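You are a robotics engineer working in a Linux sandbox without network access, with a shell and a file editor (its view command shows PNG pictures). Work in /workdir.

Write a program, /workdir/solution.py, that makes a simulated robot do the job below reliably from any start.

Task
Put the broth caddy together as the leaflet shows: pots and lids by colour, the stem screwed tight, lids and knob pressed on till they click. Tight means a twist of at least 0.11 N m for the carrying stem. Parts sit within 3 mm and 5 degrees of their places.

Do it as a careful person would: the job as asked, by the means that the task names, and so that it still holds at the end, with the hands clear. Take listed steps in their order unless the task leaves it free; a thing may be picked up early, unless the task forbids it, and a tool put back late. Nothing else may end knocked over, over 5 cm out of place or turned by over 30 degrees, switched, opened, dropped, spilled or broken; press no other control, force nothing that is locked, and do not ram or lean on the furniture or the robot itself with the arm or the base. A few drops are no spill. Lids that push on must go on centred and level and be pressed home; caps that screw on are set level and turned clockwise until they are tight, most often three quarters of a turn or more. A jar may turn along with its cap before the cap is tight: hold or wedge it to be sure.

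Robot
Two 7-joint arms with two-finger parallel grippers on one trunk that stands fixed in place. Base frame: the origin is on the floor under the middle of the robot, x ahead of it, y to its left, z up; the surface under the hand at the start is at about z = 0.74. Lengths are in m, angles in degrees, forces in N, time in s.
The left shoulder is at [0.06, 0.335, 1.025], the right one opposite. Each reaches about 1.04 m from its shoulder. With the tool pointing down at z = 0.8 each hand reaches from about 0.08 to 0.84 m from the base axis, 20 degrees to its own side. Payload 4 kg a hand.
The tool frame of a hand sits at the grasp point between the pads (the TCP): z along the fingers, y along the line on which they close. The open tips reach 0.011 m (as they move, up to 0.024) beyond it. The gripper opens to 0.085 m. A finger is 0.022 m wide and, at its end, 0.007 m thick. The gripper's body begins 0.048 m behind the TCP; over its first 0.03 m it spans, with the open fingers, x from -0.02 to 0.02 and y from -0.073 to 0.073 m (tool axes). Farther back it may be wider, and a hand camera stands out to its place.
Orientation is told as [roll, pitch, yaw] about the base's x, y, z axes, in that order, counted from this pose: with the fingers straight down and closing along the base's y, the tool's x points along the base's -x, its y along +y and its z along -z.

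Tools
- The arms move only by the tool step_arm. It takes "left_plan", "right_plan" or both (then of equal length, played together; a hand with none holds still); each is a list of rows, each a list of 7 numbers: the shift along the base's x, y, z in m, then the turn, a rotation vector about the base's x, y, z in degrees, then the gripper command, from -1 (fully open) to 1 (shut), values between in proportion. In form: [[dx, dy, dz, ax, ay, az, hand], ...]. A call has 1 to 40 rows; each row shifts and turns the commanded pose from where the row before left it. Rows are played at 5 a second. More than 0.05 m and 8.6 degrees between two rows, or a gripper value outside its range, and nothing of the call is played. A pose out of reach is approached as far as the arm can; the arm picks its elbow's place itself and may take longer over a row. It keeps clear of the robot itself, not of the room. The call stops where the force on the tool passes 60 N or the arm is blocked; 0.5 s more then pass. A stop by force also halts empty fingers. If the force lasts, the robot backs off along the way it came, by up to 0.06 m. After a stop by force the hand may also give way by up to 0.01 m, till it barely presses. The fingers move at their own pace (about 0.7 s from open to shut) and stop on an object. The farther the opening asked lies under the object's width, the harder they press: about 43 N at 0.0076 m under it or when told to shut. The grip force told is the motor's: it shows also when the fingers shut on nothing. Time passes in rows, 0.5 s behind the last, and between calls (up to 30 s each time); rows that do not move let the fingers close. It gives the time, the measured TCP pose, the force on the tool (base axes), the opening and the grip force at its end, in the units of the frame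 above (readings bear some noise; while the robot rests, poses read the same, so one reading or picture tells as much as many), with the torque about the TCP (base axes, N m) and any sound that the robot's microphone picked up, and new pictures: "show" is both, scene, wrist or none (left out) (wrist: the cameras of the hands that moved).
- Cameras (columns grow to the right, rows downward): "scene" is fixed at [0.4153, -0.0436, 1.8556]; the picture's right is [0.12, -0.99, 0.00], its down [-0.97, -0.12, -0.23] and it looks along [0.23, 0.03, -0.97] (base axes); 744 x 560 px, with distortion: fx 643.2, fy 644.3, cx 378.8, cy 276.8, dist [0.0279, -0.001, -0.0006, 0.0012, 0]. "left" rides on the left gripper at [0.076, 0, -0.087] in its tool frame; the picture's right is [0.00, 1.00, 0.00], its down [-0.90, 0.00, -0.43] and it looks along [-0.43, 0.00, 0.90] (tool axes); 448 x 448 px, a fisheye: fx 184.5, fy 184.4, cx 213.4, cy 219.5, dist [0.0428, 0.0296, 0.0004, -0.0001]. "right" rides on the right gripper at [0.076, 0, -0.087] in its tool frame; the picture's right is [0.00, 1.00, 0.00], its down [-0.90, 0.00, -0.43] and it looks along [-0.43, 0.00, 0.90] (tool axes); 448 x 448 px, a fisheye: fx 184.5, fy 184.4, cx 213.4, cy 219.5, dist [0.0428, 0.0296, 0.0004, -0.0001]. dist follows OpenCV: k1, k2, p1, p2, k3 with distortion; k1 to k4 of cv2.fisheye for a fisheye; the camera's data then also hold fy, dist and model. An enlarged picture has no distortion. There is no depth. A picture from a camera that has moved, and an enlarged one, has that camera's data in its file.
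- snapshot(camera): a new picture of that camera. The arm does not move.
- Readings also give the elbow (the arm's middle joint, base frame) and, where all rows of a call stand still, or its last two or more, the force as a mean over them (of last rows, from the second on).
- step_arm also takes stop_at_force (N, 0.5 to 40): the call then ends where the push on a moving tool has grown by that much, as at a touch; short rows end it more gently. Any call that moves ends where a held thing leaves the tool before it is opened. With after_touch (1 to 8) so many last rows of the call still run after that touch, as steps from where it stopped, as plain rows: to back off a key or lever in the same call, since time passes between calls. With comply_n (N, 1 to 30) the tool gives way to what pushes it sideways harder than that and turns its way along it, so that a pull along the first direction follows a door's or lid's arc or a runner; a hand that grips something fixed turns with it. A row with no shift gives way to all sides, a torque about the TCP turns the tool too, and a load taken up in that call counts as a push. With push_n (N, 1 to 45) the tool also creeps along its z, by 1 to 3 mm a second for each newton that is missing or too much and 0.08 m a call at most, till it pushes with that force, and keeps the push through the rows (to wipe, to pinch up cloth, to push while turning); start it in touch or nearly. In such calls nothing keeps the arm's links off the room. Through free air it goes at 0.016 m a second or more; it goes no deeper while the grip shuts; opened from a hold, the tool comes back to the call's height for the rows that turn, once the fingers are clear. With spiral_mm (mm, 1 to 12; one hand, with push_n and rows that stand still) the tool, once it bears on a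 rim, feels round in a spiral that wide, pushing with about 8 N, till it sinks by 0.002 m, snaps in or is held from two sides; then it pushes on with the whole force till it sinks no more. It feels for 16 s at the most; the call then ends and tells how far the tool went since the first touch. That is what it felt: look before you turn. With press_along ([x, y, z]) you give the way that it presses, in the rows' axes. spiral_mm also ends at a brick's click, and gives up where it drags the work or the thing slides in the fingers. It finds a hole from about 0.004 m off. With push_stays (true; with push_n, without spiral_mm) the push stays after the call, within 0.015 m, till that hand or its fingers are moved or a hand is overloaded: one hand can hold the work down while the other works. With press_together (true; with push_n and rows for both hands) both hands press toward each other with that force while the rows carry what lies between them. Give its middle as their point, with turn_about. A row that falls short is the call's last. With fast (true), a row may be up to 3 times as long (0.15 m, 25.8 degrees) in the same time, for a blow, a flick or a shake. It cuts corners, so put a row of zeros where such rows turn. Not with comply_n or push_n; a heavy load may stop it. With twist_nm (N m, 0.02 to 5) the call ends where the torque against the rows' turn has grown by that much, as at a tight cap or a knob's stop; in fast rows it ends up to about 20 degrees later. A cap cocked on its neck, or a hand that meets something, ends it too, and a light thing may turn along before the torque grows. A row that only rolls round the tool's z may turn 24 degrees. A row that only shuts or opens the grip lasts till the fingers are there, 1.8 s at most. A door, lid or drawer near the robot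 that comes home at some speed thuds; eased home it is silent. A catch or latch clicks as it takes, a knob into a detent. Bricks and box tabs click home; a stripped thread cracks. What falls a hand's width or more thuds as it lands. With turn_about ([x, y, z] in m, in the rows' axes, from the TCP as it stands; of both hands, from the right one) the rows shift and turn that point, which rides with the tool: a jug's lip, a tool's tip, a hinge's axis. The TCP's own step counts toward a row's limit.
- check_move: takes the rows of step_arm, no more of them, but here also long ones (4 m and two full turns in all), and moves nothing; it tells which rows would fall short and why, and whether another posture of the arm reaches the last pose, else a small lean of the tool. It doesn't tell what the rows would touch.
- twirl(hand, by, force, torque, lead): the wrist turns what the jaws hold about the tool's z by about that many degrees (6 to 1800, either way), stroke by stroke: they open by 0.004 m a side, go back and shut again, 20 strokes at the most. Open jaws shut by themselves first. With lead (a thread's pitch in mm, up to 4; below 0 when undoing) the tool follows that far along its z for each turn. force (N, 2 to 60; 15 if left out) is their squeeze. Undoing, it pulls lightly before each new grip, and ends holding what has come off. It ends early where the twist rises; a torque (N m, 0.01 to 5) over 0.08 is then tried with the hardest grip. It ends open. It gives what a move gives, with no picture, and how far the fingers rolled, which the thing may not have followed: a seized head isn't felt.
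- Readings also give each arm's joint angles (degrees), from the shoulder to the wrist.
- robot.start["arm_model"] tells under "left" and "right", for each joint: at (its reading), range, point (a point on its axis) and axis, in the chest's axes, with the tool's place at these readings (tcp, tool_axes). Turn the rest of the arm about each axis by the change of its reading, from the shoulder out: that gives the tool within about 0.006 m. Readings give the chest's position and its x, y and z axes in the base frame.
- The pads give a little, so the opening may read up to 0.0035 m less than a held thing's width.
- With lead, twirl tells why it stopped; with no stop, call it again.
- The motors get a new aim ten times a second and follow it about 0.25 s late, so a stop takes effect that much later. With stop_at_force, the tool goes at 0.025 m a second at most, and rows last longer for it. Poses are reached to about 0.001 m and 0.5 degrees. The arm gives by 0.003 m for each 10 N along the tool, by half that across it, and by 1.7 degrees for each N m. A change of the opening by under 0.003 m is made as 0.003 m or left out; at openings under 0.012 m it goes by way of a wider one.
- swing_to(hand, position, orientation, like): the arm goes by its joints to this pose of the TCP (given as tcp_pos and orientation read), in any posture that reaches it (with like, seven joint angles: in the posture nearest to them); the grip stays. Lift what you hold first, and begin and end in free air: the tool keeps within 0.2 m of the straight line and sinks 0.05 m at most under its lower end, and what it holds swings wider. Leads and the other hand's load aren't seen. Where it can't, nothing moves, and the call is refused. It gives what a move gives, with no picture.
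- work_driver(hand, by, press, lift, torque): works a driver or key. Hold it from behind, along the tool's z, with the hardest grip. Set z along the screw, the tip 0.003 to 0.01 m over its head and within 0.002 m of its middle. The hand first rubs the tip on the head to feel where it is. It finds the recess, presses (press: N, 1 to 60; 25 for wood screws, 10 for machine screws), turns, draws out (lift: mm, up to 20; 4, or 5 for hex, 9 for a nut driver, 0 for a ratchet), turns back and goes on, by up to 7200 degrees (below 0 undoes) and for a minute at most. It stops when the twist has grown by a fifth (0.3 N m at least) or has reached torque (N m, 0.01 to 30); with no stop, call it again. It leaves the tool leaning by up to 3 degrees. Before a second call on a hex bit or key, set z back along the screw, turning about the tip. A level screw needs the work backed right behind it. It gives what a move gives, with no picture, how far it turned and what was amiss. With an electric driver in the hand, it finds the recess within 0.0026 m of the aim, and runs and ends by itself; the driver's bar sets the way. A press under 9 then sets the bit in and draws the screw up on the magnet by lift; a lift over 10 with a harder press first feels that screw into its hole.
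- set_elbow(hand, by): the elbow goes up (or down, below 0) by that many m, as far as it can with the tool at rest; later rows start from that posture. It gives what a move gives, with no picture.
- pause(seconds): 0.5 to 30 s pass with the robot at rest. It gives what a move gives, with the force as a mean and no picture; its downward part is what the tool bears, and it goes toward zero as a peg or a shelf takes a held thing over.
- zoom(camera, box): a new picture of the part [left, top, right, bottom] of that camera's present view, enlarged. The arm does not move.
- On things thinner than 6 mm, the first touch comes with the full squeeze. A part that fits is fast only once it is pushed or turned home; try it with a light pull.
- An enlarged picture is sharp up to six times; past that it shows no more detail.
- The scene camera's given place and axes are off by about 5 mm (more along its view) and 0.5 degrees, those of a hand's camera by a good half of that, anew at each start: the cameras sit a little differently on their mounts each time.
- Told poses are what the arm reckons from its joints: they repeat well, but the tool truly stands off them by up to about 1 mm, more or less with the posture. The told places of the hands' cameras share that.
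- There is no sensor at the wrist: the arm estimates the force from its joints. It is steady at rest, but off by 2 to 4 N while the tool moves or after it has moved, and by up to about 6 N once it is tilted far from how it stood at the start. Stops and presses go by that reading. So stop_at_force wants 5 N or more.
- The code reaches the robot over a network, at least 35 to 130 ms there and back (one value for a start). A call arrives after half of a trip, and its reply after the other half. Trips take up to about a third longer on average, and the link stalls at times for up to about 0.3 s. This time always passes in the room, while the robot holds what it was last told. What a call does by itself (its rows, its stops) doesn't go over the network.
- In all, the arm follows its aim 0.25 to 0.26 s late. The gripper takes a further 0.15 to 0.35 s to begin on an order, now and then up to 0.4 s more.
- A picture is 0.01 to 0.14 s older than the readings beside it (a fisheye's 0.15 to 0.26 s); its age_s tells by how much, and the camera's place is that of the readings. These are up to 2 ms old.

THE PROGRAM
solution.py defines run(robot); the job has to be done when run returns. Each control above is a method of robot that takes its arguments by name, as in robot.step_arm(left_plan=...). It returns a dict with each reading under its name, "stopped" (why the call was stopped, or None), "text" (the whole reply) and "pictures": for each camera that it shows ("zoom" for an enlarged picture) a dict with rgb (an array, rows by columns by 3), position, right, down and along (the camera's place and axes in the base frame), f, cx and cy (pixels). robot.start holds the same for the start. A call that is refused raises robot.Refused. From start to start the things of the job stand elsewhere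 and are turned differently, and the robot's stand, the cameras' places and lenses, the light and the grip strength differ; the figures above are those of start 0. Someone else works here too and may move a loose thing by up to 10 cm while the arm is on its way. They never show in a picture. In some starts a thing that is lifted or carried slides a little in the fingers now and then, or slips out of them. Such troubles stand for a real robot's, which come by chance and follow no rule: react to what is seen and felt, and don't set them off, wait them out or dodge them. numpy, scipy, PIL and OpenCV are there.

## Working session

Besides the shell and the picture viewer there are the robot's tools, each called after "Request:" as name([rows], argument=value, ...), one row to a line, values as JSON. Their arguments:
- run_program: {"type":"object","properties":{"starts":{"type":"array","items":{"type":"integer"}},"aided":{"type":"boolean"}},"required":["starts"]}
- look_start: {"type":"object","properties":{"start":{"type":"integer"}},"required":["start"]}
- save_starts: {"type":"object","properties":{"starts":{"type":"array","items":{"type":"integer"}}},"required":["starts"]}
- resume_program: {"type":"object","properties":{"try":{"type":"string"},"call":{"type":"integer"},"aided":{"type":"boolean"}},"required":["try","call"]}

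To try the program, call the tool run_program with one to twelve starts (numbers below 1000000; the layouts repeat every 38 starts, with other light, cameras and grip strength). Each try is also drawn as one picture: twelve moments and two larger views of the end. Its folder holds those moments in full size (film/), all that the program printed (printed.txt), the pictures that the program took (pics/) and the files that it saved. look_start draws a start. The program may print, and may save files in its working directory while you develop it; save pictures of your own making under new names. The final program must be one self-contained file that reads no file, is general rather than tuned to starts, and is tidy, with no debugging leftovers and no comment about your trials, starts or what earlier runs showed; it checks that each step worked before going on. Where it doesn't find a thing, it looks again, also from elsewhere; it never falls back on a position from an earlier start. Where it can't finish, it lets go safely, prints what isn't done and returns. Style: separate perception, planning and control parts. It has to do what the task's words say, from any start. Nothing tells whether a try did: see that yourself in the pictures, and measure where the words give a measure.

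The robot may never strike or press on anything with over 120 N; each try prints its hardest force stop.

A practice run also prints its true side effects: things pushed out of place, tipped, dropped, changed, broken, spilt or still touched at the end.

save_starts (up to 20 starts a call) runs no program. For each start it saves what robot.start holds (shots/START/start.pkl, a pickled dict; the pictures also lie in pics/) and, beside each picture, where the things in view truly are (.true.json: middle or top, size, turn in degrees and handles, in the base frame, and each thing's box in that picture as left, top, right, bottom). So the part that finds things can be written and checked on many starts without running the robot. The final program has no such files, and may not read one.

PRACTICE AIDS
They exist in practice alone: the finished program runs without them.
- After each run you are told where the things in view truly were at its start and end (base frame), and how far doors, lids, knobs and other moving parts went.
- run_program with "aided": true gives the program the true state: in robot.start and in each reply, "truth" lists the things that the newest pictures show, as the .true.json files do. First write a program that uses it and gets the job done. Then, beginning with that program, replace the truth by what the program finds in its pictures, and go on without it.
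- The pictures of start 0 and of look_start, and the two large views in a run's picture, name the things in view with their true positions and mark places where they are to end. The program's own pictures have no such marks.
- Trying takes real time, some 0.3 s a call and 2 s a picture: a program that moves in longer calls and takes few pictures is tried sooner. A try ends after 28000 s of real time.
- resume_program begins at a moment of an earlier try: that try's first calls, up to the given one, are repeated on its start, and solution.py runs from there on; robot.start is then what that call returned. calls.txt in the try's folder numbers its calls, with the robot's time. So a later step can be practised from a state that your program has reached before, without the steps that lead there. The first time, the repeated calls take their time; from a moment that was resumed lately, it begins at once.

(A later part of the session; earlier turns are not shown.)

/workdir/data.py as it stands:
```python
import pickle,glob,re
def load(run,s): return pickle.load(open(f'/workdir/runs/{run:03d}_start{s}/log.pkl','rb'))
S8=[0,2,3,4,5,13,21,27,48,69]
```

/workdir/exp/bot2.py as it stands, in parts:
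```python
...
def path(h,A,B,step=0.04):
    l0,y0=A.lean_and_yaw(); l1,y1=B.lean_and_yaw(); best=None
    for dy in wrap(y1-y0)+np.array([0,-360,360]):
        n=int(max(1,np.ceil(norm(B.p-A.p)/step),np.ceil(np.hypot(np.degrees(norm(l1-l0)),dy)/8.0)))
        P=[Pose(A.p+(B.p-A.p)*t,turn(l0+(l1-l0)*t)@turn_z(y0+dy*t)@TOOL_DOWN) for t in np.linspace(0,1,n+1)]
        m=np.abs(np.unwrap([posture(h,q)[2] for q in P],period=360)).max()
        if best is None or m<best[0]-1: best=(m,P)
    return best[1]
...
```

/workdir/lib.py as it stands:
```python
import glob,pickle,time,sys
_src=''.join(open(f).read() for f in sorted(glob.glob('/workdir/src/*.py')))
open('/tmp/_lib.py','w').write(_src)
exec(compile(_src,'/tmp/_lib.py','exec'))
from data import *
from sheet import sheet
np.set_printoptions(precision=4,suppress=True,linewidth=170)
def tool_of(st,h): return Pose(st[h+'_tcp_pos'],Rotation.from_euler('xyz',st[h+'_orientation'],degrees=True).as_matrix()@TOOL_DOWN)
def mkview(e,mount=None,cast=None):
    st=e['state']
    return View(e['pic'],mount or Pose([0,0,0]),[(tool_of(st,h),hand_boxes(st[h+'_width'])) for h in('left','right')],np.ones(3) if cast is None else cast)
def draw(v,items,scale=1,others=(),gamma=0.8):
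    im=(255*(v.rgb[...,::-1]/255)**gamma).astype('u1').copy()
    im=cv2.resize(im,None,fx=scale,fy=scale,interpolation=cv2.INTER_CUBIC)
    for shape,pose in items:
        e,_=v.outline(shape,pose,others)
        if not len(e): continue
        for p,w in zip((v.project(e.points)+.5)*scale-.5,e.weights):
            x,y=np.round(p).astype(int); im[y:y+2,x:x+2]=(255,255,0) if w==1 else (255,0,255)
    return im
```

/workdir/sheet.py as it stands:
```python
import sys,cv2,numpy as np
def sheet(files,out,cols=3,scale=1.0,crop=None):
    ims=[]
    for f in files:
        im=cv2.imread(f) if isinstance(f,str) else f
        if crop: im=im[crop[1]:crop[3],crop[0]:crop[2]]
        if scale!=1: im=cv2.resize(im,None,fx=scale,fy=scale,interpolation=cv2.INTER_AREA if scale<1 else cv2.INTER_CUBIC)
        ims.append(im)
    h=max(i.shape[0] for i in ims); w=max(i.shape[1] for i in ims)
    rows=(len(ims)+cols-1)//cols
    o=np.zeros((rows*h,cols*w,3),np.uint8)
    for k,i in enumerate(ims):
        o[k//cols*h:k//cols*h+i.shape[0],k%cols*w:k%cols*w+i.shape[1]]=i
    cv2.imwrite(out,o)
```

Request:
resume_program(try="007_start32", call=51, aided=true)

```text
start 32: the program ran to its end; ended at 259 s after 91 calls; force stops 0; side effects: none; picture: runs/009_start32/film.png
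truly, at the start (base frame, m): broth caddy middle [0.568, -0.054, 0.759], turned -84.0 degrees; red broth pot middle [0.61, 0.152, 0.777], turned -90.0 degrees; yellow broth pot middle [0.454, 0.304, 0.774], turned -171.0 degrees; green broth pot middle [0.635, 0.369, 0.773], turned -40.0 degrees; blue broth pot middle [0.559, 0.359, 0.775], turned -177.0 degrees; white broth pot middle [0.484, 0.125, 0.777], turned 148.0 degrees; carrying stem middle [0.7, 0.152, 0.792], turned -90.0 degrees; carrying knob middle [0.787, -0.436, 0.76], turned -10.0 degrees; red pot lid middle [0.538, -0.481, 0.756], turned -13.0 degrees; yellow pot lid middle [0.739, -0.26, 0.76], turned -86.0 degrees; green pot lid middle [0.61, -0.272, 0.76], turned -90.0 degrees; blue pot lid middle [0.651, -0.441, 0.76], turned -27.0 degrees; white pot lid middle [0.528, -0.307, 0.76], turned -55.0 degrees; pot board middle [0.63, 0.212, 0.744], turned -90.0 degrees; lid board middle [0.63, -0.332, 0.744], turned -90.0 degrees
truly, at the end (base frame, m): broth caddy middle [0.571, -0.056, 0.759], turned -84.0 degrees; red broth pot middle [0.522, -0.101, 0.773], turned -88.0 degrees; yellow broth pot middle [0.454, 0.304, 0.774], turned -171.0 degrees; white broth pot middle [0.513, -0.023, 0.773], turned 149.0 degrees; carrying stem middle [0.571, -0.056, 0.811], turned -89.0 degrees; carrying knob middle [0.581, -0.001, 0.763], turned 169.0 degrees; red pot lid middle [0.54, -0.481, 0.756], turned -17.0 degrees; yellow pot lid middle [0.524, -0.101, 0.812], turned -81.0 degrees; green pot lid middle [0.617, -0.27, 0.76], turned -89.0 degrees; blue pot lid middle [0.656, -0.44, 0.76], turned -28.0 degrees; white pot lid middle [0.513, -0.024, 0.809], turned -58.0 degrees; pot board middle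 [0.63, 0.212, 0.744], turned -90.0 degrees; broth caddy leaflet middle [0.9, -0.06, 0.873], turned -90.0 degrees; lid board middle [0.637, -0.33, 0.744], turned -89.0 degrees; broth cube pack middle [0.51, 0.66, 0.749], turned -6.0 degrees
```

```bash
cd /workdir && cut -c1-420 runs/009_start32/log.txt; cat > /tmp/a.py <<'E'
import sys; sys.path.insert(0,'/workdir')
from lib import *
D=load(9,32)['log']; ims=[]
for i,e in enumerate(D):
    if e['name'].startswith(('inhand','over','placed')):
        im=e['pic']['rgb'][...,::-1].copy(); cv2.putText(im,f"{i} {e['name']}",(5,20),0,.6,(0,255,0),1); ims.append(im)
sheet(ims,'pics/a.png',5,0.85)
E
python /tmp/a.py
```

```text
pot gripped left t 139.0 22 [0.4843, 0.1249, 0.7951] [0.0, 0.2, 152.0] err [ 0.3 -0.1  0.1] F [1.5, -0.8, 0.6] w 0.0499 28.9 stop  []
over left t 143.6 31 [0.5099, -0.0217, 0.8296] [0.0, 0.2, 152.0] err [ 0.1 -0.2 -0.4] F [1.3, 0.3, 0.4] w 0.0499 28.7 stop  []
   TRUE ['white broth pot', [0.509, -0.022, 0.812], 148.0, 0, [0.783, 0.841]]
!! left t 146.2 37 [0.5099, -0.0214, 0.7908] [0.0, 0.2, 152.0] err [ 0.1  0.1 10.8] F [2.5, 0.4, 2.4] w 0.0499 29.1 stop stopped in row 10 (left hand): the force on the tool changed by as muc []
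down left t 146.2 37 [0.5099, -0.0214, 0.7908] [0.0, 0.2, 152.0] err [0. 0. 0.] F [2.5, 0.4, 2.4] w 0.0499 29.1 stop stopped in row 10 (left hand): the force on the tool changed by as muc []
   TRUE ['white broth pot', [0.509, -0.021, 0.773], 148.0, 0, [0.744, 0.802]]
   TRUE ['broth caddy', [0.569, -0.054, 0.759], -83.0, 0, [0.74, 0.778]]
spiral left t 163.4 73 [0.5099, -0.0214, 0.7907] [0.0, 0.4, 151.8] err [ 0.   0.  -0.1] F [1.3, 0.5, 8.2] w 0.0499 28.1 stop  ['the left tool went since the first touch: [-0.0001, 0.0001, 0.0]']
   TRUE ['white broth pot', [0.509, -0.021, 0.773], 148.0, 0, [0.744, 0.802]]
   TRUE ['broth caddy', [0.567, -0.055, 0.759], -84.0, 0, [0.74, 0.778]]
   TRUE ['white broth pot', [0.509, -0.021, 0.773], 148.0, 0, [0.744, 0.802]]
   TRUE ['broth caddy', [0.567, -0.055, 0.759], -84.0, 0, [0.74, 0.778]]
pot gripped left t 173.6 88 [0.6087, 0.1529, 0.7896] [0.0, -0.4, 44.2] err [-1.3  0.9 -5.4] F [2.2, 0.6, 0.2] w 0.0499 28.7 stop  []
over left t 178.9 98 [0.5207, -0.0979, 0.8248] [0.0, -0.5, 44.3] err [-2.1  1.6 -5.2] F [2.3, -0.4, -0.3] w 0.0499 28.8 stop  []
   TRUE ['red broth pot', [0.521, -0.099, 0.812], -90.0, 0, [0.783, 0.841]]
!! left t 180.7 102 [0.5218, -0.0987, 0.8074] [-0.2, -0.5, 44.3] err [-1.   0.8 27.4] F [1.4, 0.3, 2.7] w 0.0499 29.0 stop stopped in row 6 (left hand): the force on the tool changed by as much []
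down left t 180.7 102 [0.5218, -0.0987, 0.8074] [-0.2, -0.5, 44.3] err [0. 0. 0.] F [1.4, 0.3, 2.7] w 0.0499 29.0 stop stopped in row 6 (left hand): the force on the tool changed by as much []
   TRUE ['red broth pot', [0.522, -0.099, 0.795], -90.0, 0, [0.766, 0.824]]
   TRUE ['broth caddy', [0.567, -0.055, 0.759], -84.0, 0, [0.74, 0.778]]
spiral left t 187.4 117 [0.5204, -0.1005, 0.7855] [0.2, 0.0, 44.2] err [ -1.4  -1.8 -21.9] F [3.2, -0.7, 2.5] w 0.0499 29.0 stop stopped in row 3 (left hand): it sank and bears again, or is held from ['the left tool went since the first touch: [-0.0009, -0.002, -0.0216]']
   TRUE ['red broth pot', [0.521, -0.101, 0.773], -90.0, 0, [0.744, 0.802]]
   TRUE ['broth caddy', [0.57, -0.057, 0.759], -84.0, 0, [0.74, 0.778]]
   TRUE ['red broth pot', [0.521, -0.101, 0.773], -90.0, 0, [0.744, 0.802]]
   TRUE ['broth caddy', [0.57, -0.057, 0.759], -84.0, 0, [0.74, 0.778]]
lid gripped right t 199.7 134 [0.5275, -0.3059, 0.7826] [0.2, 0.2, -28.4] err [-0.5  1.1  3.1] F [-1.2, 1.9, 28.5] w 0.0208 28.4 stop  []
over right t 205.2 143 [0.5082, -0.0244, 0.8384] [0.3, 0.7, -28.5] err [ -3.8  -0.4 -11.6] F [0.2, -0.4, 2.1] w 0.0204 28.7 stop  []
   TRUE ['white pot lid', [0.509, -0.025, 0.815], -59.0, 1, [0.803, 0.828]]
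!! right t 206.5 146 [0.5095, -0.0248, 0.8368] [0.3, 0.7, -28.5] err [-2.5 -0.8 36.8] F [-1.3, -0.2, 2.2] w 0.0204 28.9 stop stopped in row 3 (right hand): the force on the tool changed by as muc []
down right t 206.5 146 [0.5095, -0.0248, 0.8368] [0.3, 0.7, -28.5] err [0. 0. 0.] F [-1.3, -0.2, 2.2] w 0.0204 28.9 stop stopped in row 3 (right hand): the force on the tool changed by as muc []
   TRUE ['white pot lid', [0.511, -0.025, 0.814], -59.0, 1, [0.802, 0.826]]
   TRUE ['broth caddy', [0.57, -0.057, 0.759], -84.0, 0, [0.74, 0.778]]
press 15 right t 207.9 149 [0.5097, -0.0244, 0.8363] [0.0, 0.3, -28.6] err [ 0.2  0.4 -0.5] F [-2.6, -1.6, 14.4] w 0.0204 28.9 stop  []
   TRUE ['white pot lid', [0.511, -0.025, 0.813], -59.0, 0, [0.801, 0.825]]
press 25 right t 209.3 153 [0.5097, -0.0242, 0.836] [-0.1, 0.2, -28.6] err [ 0.2  0.6 -0.8] F [-3.6, -2.3, 24.8] w 0.0204 28.9 stop  []
   TRUE ['white pot lid', [0.511, -0.025, 0.813], -59.0, 1, [0.801, 0.825]]
press 35 right t 210.8 158 [0.5099, -0.0235, 0.8355] [-0.3, 0.2, -28.6] err [ 0.4  1.3 -1.3] F [-5.1, -4.0, 35.0] w 0.0204 28.5 stop  []
   TRUE ['white pot lid', [0.511, -0.025, 0.813], -59.0, 1, [0.8, 0.825]]
   TRUE ['white pot lid', [0.512, -0.024, 0.809], -58.0, 0, [0.797, 0.821]]
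   TRUE ['broth caddy', [0.57, -0.057, 0.759], -84.0, 0, [0.74, 0.778]]
lid gripped right t 221.6 173 [0.744, -0.2594, 0.7828] [0.8, 1.3, -136.1] err [5.  0.6 3.3] F [-3.1, 0.3, 27.3] w 0.0204 29.0 stop  []
over right t 226.7 184 [0.523, -0.1027, 0.8361] [1.2, 0.7, -136.2] err [  0.   -1.7 -13.9] F [-1.6, -2.1, 11.2] w 0.0204 28.4 stop  []
   TRUE ['yellow pot lid', [0.524, -0.102, 0.813], -82.0, 2, [0.8, 0.826]]
!! right t 227.9 187 [0.5232, -0.1022, 0.8365] [1.1, 0.7, -136.3] err [ 0.2 -1.2 36.5] F [-0.4, -1.9, 2.0] w 0.0204 28.4 stop stopped in row 3 (right hand): the force on the tool changed by as muc []
down right t 227.9 187 [0.5232, -0.1022, 0.8365] [1.1, 0.7, -136.3] err [0. 0. 0.] F [-0.4, -1.9, 2.0] w 0.0204 28.4 stop stopped in row 3 (right hand): the force on the tool changed by as muc []
   TRUE ['yellow pot lid', [0.524, -0.102, 0.813], -82.0, 2, [0.801, 0.826]]
   TRUE ['broth caddy', [0.57, -0.057, 0.759], -84.0, 0, [0.74, 0.778]]
press 15 right t 229.3 191 [0.5238, -0.1025, 0.8361] [1.2, 0.9, -135.8] err [ 0.6 -0.3 -0.4] F [-1.7, -3.4, 14.3] w 0.0204 28.8 stop  []
   TRUE ['yellow pot lid', [0.525, -0.102, 0.813], -82.0, 2, [0.8, 0.826]]
press 25 right t 230.7 196 [0.5244, -0.1021, 0.836] [1.5, 1.1, -135.9] err [ 1.2  0.1 -0.5] F [-4.4, -5.3, 24.4] w 0.0204 28.3 stop  []
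   TRUE ['yellow pot lid', [0.526, -0.102, 0.813], -82.0, 2, [0.8, 0.826]]
press 35 right t 232.1 200 [0.5252, -0.1018, 0.8359] [1.7, 1.4, -135.8] err [ 2.   0.4 -0.6] F [-6.9, -5.9, 34.6] w 0.0204 28.5 stop  []
   TRUE ['yellow pot lid', [0.526, -0.101, 0.813], -82.0, 3, [0.8, 0.826]]
   TRUE ['yellow pot lid', [0.524, -0.101, 0.812], -81.0, 11, [0.794, 0.83]]
   TRUE ['broth caddy', [0.571, -0.056, 0.759], -84.0, 0, [0.74, 0.778]]
knob gripped right t 242.6 217 [0.7897, -0.4348, 0.7725] [2.8, -3.7, -60.3] err [ 2.7  1.2 -3.5] F [1.8, 1.9, 16.5] w 0.0379 29.2 stop  []
!! right t 244.3 220 [0.7829, -0.4369, 0.9099] [2.2, -3.7, -60.3] err [ -4.1  -0.9 -40.1] F [0.0, -3.0, -0.9] w 0.0379 28.8 stop  ['right hand out of reach, approached as far as the arm can: row 5 (row 5: joint 4 at its end (1 is at the shoulder); short by 0.021 m and 0.0 degrees)']
   TRUE ['carrying knob', [0.571, -0.054, 0.882], -8.0, 6, [0.868, 0.897]]
!! right t 251.1 233 [0.5689, -0.0531, 0.8791] [3.3, -2.3, -60.2] err [-0.1 -0.1 29.1] F [-0.2, 0.5, -0.4] w 0.0376 28.5 stop stopped in row 7 (right hand): the force on the tool changed by as muc []
down right t 251.1 233 [0.5689, -0.0531, 0.8791] [3.3, -2.3, -60.2] err [0. 0. 0.] F [-0.2, 0.5, -0.4] w 0.0376 28.5 stop stopped in row 7 (right hand): the force on the tool changed by as muc []
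   TRUE ['carrying knob', [0.571, -0.055, 0.868], -8.0, 6, [0.853, 0.882]]
press 15 right t 252.5 237 [0.5693, -0.0526, 0.8787] [3.5, -2.6, -60.3] err [ 0.4  0.5 -0.4] F [-3.8, -2.2, 14.4] w 0.0376 28.5 stop  []
   TRUE ['carrying knob', [0.571, -0.054, 0.868], -8.0, 5, [0.853, 0.882]]
press 25 right t 253.9 240 [0.5702, -0.0521, 0.8778] [3.8, -2.7, -60.4] err [ 1.3  1.  -1.3] F [-5.1, -3.7, 24.3] w 0.0376 28.5 stop  []
   TRUE ['carrying knob', [0.572, -0.054, 0.867], -8.0, 3, [0.854, 0.881]]
press 35 right t 255.4 244 [0.5704, -0.0507, 0.8713] [4.0, -2.6, -60.3] err [ 1.5  2.4 -7.8] F [-8.2, -3.0, 28.2] w 0.0372 28.2 stop  []
   TRUE ['carrying knob', [0.572, -0.053, 0.867], -5.0, 3, [0.854, 0.88]]
   TRUE ['carrying knob', [0.581, -0.001, 0.763], 169.0, 90, [0.741, 0.785]]
   TRUE ['broth caddy', [0.571, -0.056, 0.759], -84.0, 0, [0.74, 0.778]]
```

View /workdir/pics/a.png

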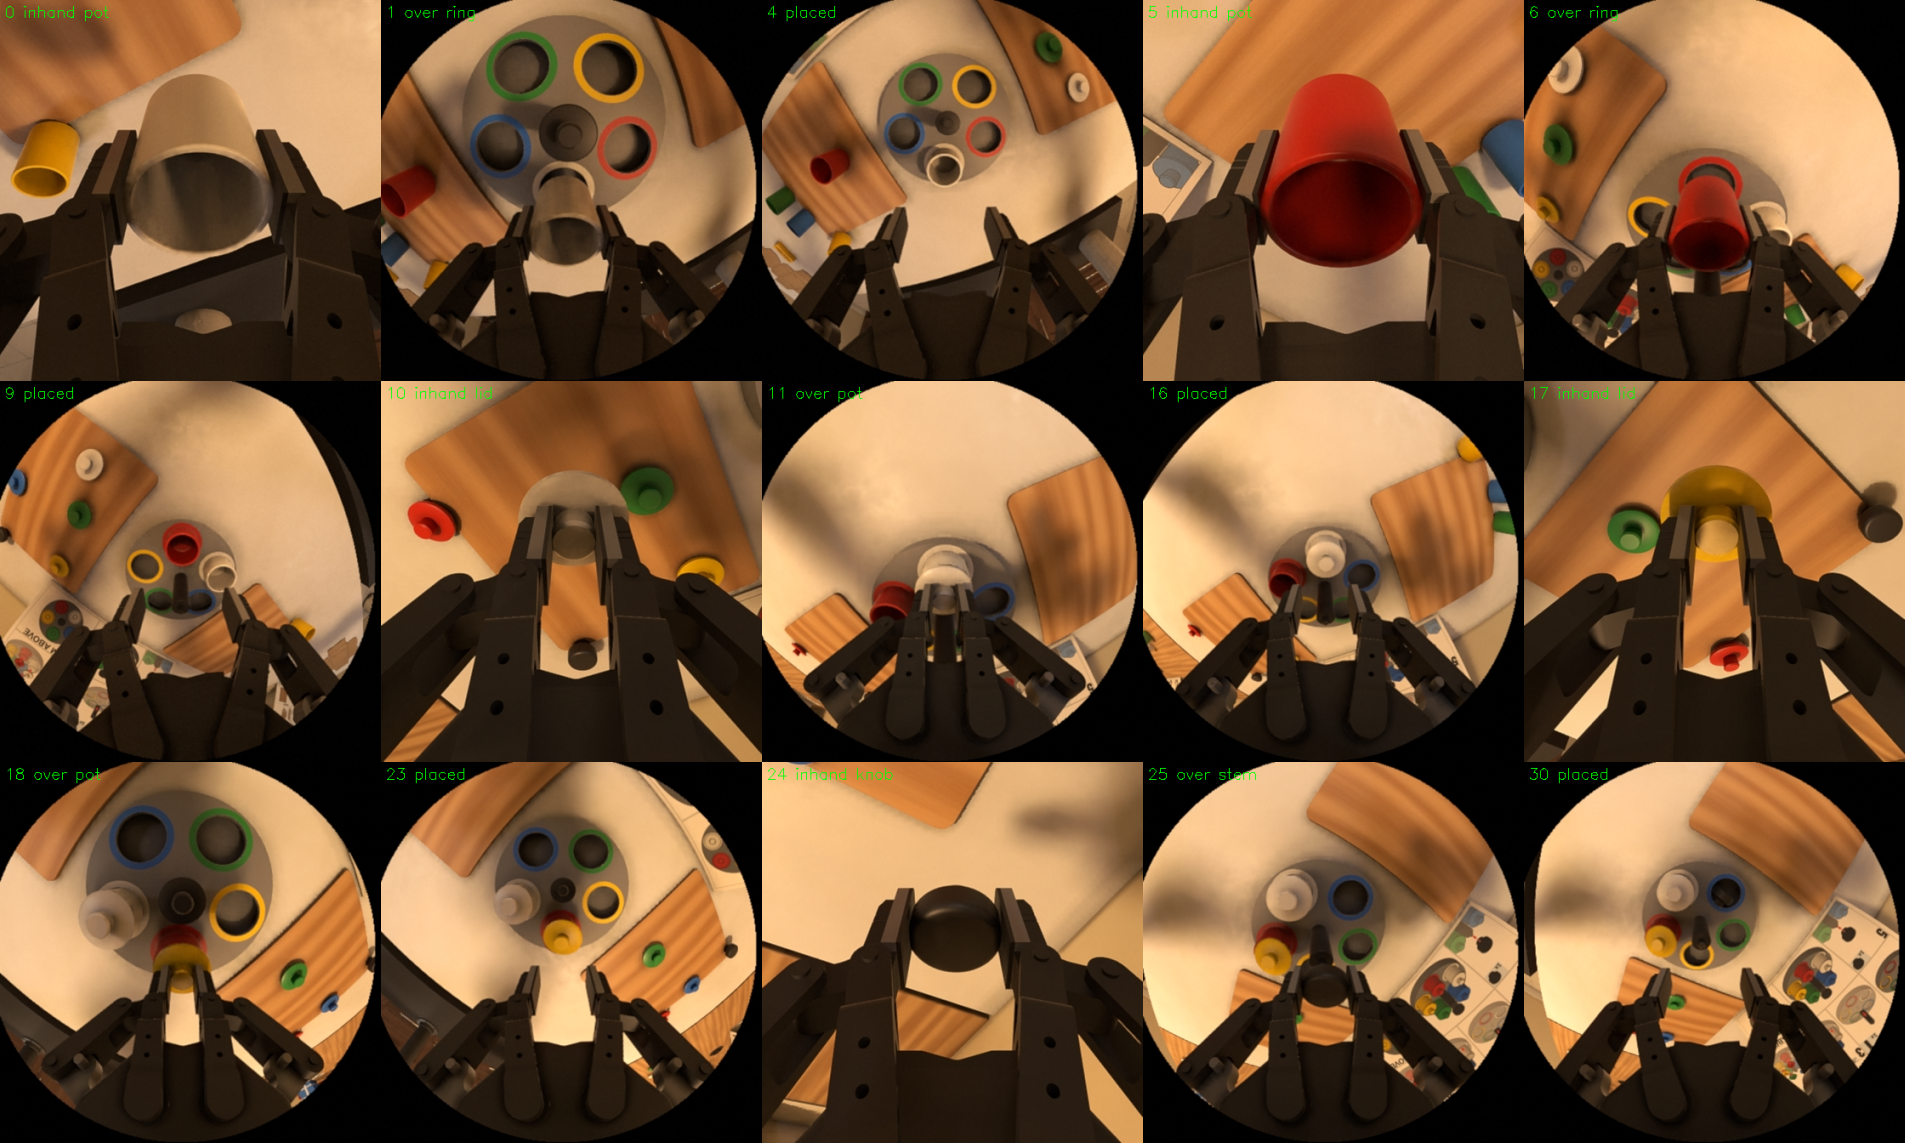

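```bash
cd /workdir && cat > /tmp/a.py <<'E'
import json,glob
import numpy as np
for s in range(38):
    th={}
    for f in glob.glob(f'/workdir/shots/{s}/pics/*.true.json'):
        for t in json.load(open(f))['things']: th[t['name']]=t
    L=th.get('broth caddy leaflet'); g=lambda n:(th[n]['centre'][:2],th[n]['yaw'],th[n]['tilt']) if n in th else None
    print(s,L and (L['centre'],L['size'],L['yaw'],L['tilt'],L['foot_top_z']),'|',(g('pot board') or [0])[0],'stem',g('carrying stem'),'cad',g('broth caddy')[0])
E
python /tmp/a.py
```

```text
0 None | [0.68, 0.212] stem ([0.79, 0.14], 57.0, 90) cad [0.669, -0.063]
1 None | [0.606, 0.212] stem ([0.722, 0.119], -163.0, 90) cad [0.564, -0.068]
2 None | [0.63, 0.212] stem ([0.716, 0.157], 127.0, 90) cad [0.591, -0.066]
3 None | [0.68, 0.262] stem ([0.821, 0.137], 137.0, 90) cad [0.632, -0.013]
4 None | [0.63, 0.212] stem ([0.742, 0.053], -41.0, 96) cad [0.584, -0.068]
5 None | [0.68, 0.162] stem ([0.739, 0.05], -117.0, 90) cad [0.64, -0.11]
6 None | [0.618, 0.171] stem ([0.737, 0.107], 163.0, 90) cad [0.617, -0.095]
7 None | [0.613, 0.259] stem ([0.715, 0.174], 35.0, 90) cad [0.59, -0.01]
8 None | [0.63, 0.212] stem ([0.716, 0.165], 173.0, 90) cad [0.59, -0.06]
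9 None | [0.68, 0.162] stem ([0.801, 0.089], 102.0, 90) cad [0.64, -0.11]
10 None | [0.68, 0.212] stem ([0.723, 0.098], 170.0, 90) cad [0.717, -0.055]
11 None | [0.68, 0.262] stem ([0.703, 0.208], 164.0, 90) cad [0.647, 0.001]
12 ([0.9, -0.06, 0.873], [0.42, 0.193, 0.265], -90.0, 0, [0.74, 1.005]) | [0.63, 0.212] stem ([0.706, 0.09], 11.0, 90) cad [0.59, -0.06]
13 None | [0.68, 0.262] stem ([0.735, 0.071], 51.0, 90) cad [0.611, 0.007]
14 None | [0.63, 0.212] stem ([0.68, 0.098], 172.0, 90) cad [0.59, -0.073]
15 None | [0.617, 0.229] stem ([0.728, 0.169], 73.0, 90) cad [0.655, -0.066]
16 None | [0.68, 0.262] stem ([0.742, 0.182], -132.0, 90) cad [0.712, -0.01]
17 None | [0.63, 0.212] stem ([0.746, 0.083], 62.0, 90) cad [0.561, -0.068]
18 None | [0.63, 0.212] stem ([0.696, 0.1], 141.0, 90) cad [0.586, -0.073]
19 None | [0.63, 0.162] stem ([0.725, 0.093], 100.0, 90) cad [0.575, -0.098]
20 None | [0.63, 0.212] stem ([0.741, 0.11], -75.0, 90) cad [0.587, -0.063]
21 None | [0.63, 0.212] stem ([0.705, 0.14], -33.0, 90) cad [0.587, -0.057]
22 None | [0.68, 0.212] stem ([0.78, 0.125], 84.0, 90) cad [0.609, -0.052]
23 None | [0.63, 0.212] stem ([0.681, 0.113], 133.0, 90) cad [0.603, -0.046]
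24 None | [0.67, 0.156] stem ([0.757, 0.045], 39.0, 90) cad [0.634, -0.114]
25 None | [0.63, 0.162] stem ([0.718, 0.033], -143.0, 90) cad [0.59, -0.11]
26 None | [0.63, 0.262] stem ([0.715, 0.211], 179.0, 90) cad [0.617, -0.01]
27 None | [0.621, 0.209] stem ([0.718, 0.088], -172.0, 90) cad [0.564, -0.063]
28 None | [0.63, 0.212] stem ([0.699, 0.091], -152.0, 90) cad [0.56, -0.071]
29 None | [0.68, 0.162] stem ([0.734, 0.071], -10.0, 90) cad [0.641, -0.116]
30 None | [0.68, 0.312] stem ([0.781, 0.267], 112.0, 90) cad [0.642, 0.033]
31 None | [0.63, 0.262] stem ([0.726, 0.185], 120.0, 90) cad [0.649, -0.013]
32 None | [0.63, 0.212] stem ([0.7, 0.152], -90.0, 0) cad [0.568, -0.054]
33 None | [0.676, 0.168] stem ([0.727, 0.101], -72.0, 90) cad [0.65, -0.102]
34 None | [0.68, 0.262] stem ([0.809, 0.168], -62.0, 90) cad [0.638, -0.013]
35 None | [0.68, 0.162] stem ([0.738, 0.112], -166.0, 90) cad [0.643, -0.111]
36 None | [0.63, 0.212] stem ([0.679, 0.126], -117.0, 90) cad [0.59, -0.06]
37 None | [0.68, 0.162] stem ([0.802, 0.076], 117.0, 90) cad [0.677, -0.109]
```

```bash
cd /workdir && cat > /tmp/a.py <<'E'
import sys; sys.path.insert(0,'/workdir')
from lib import *
ims=[]
for s in range(38):
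    im=cv2.imread(glob.glob(f'shots/{s}/pics/*scene.png')[0]); im=cv2.resize(im,(279,210),interpolation=cv2.INTER_AREA); cv2.putText(im,str(s),(3,15),0,.5,(0,255,0),1); ims.append(im)
sheet(ims,'pics/a.png',7)
E
python /tmp/a.py
```

```text
(no output)
```

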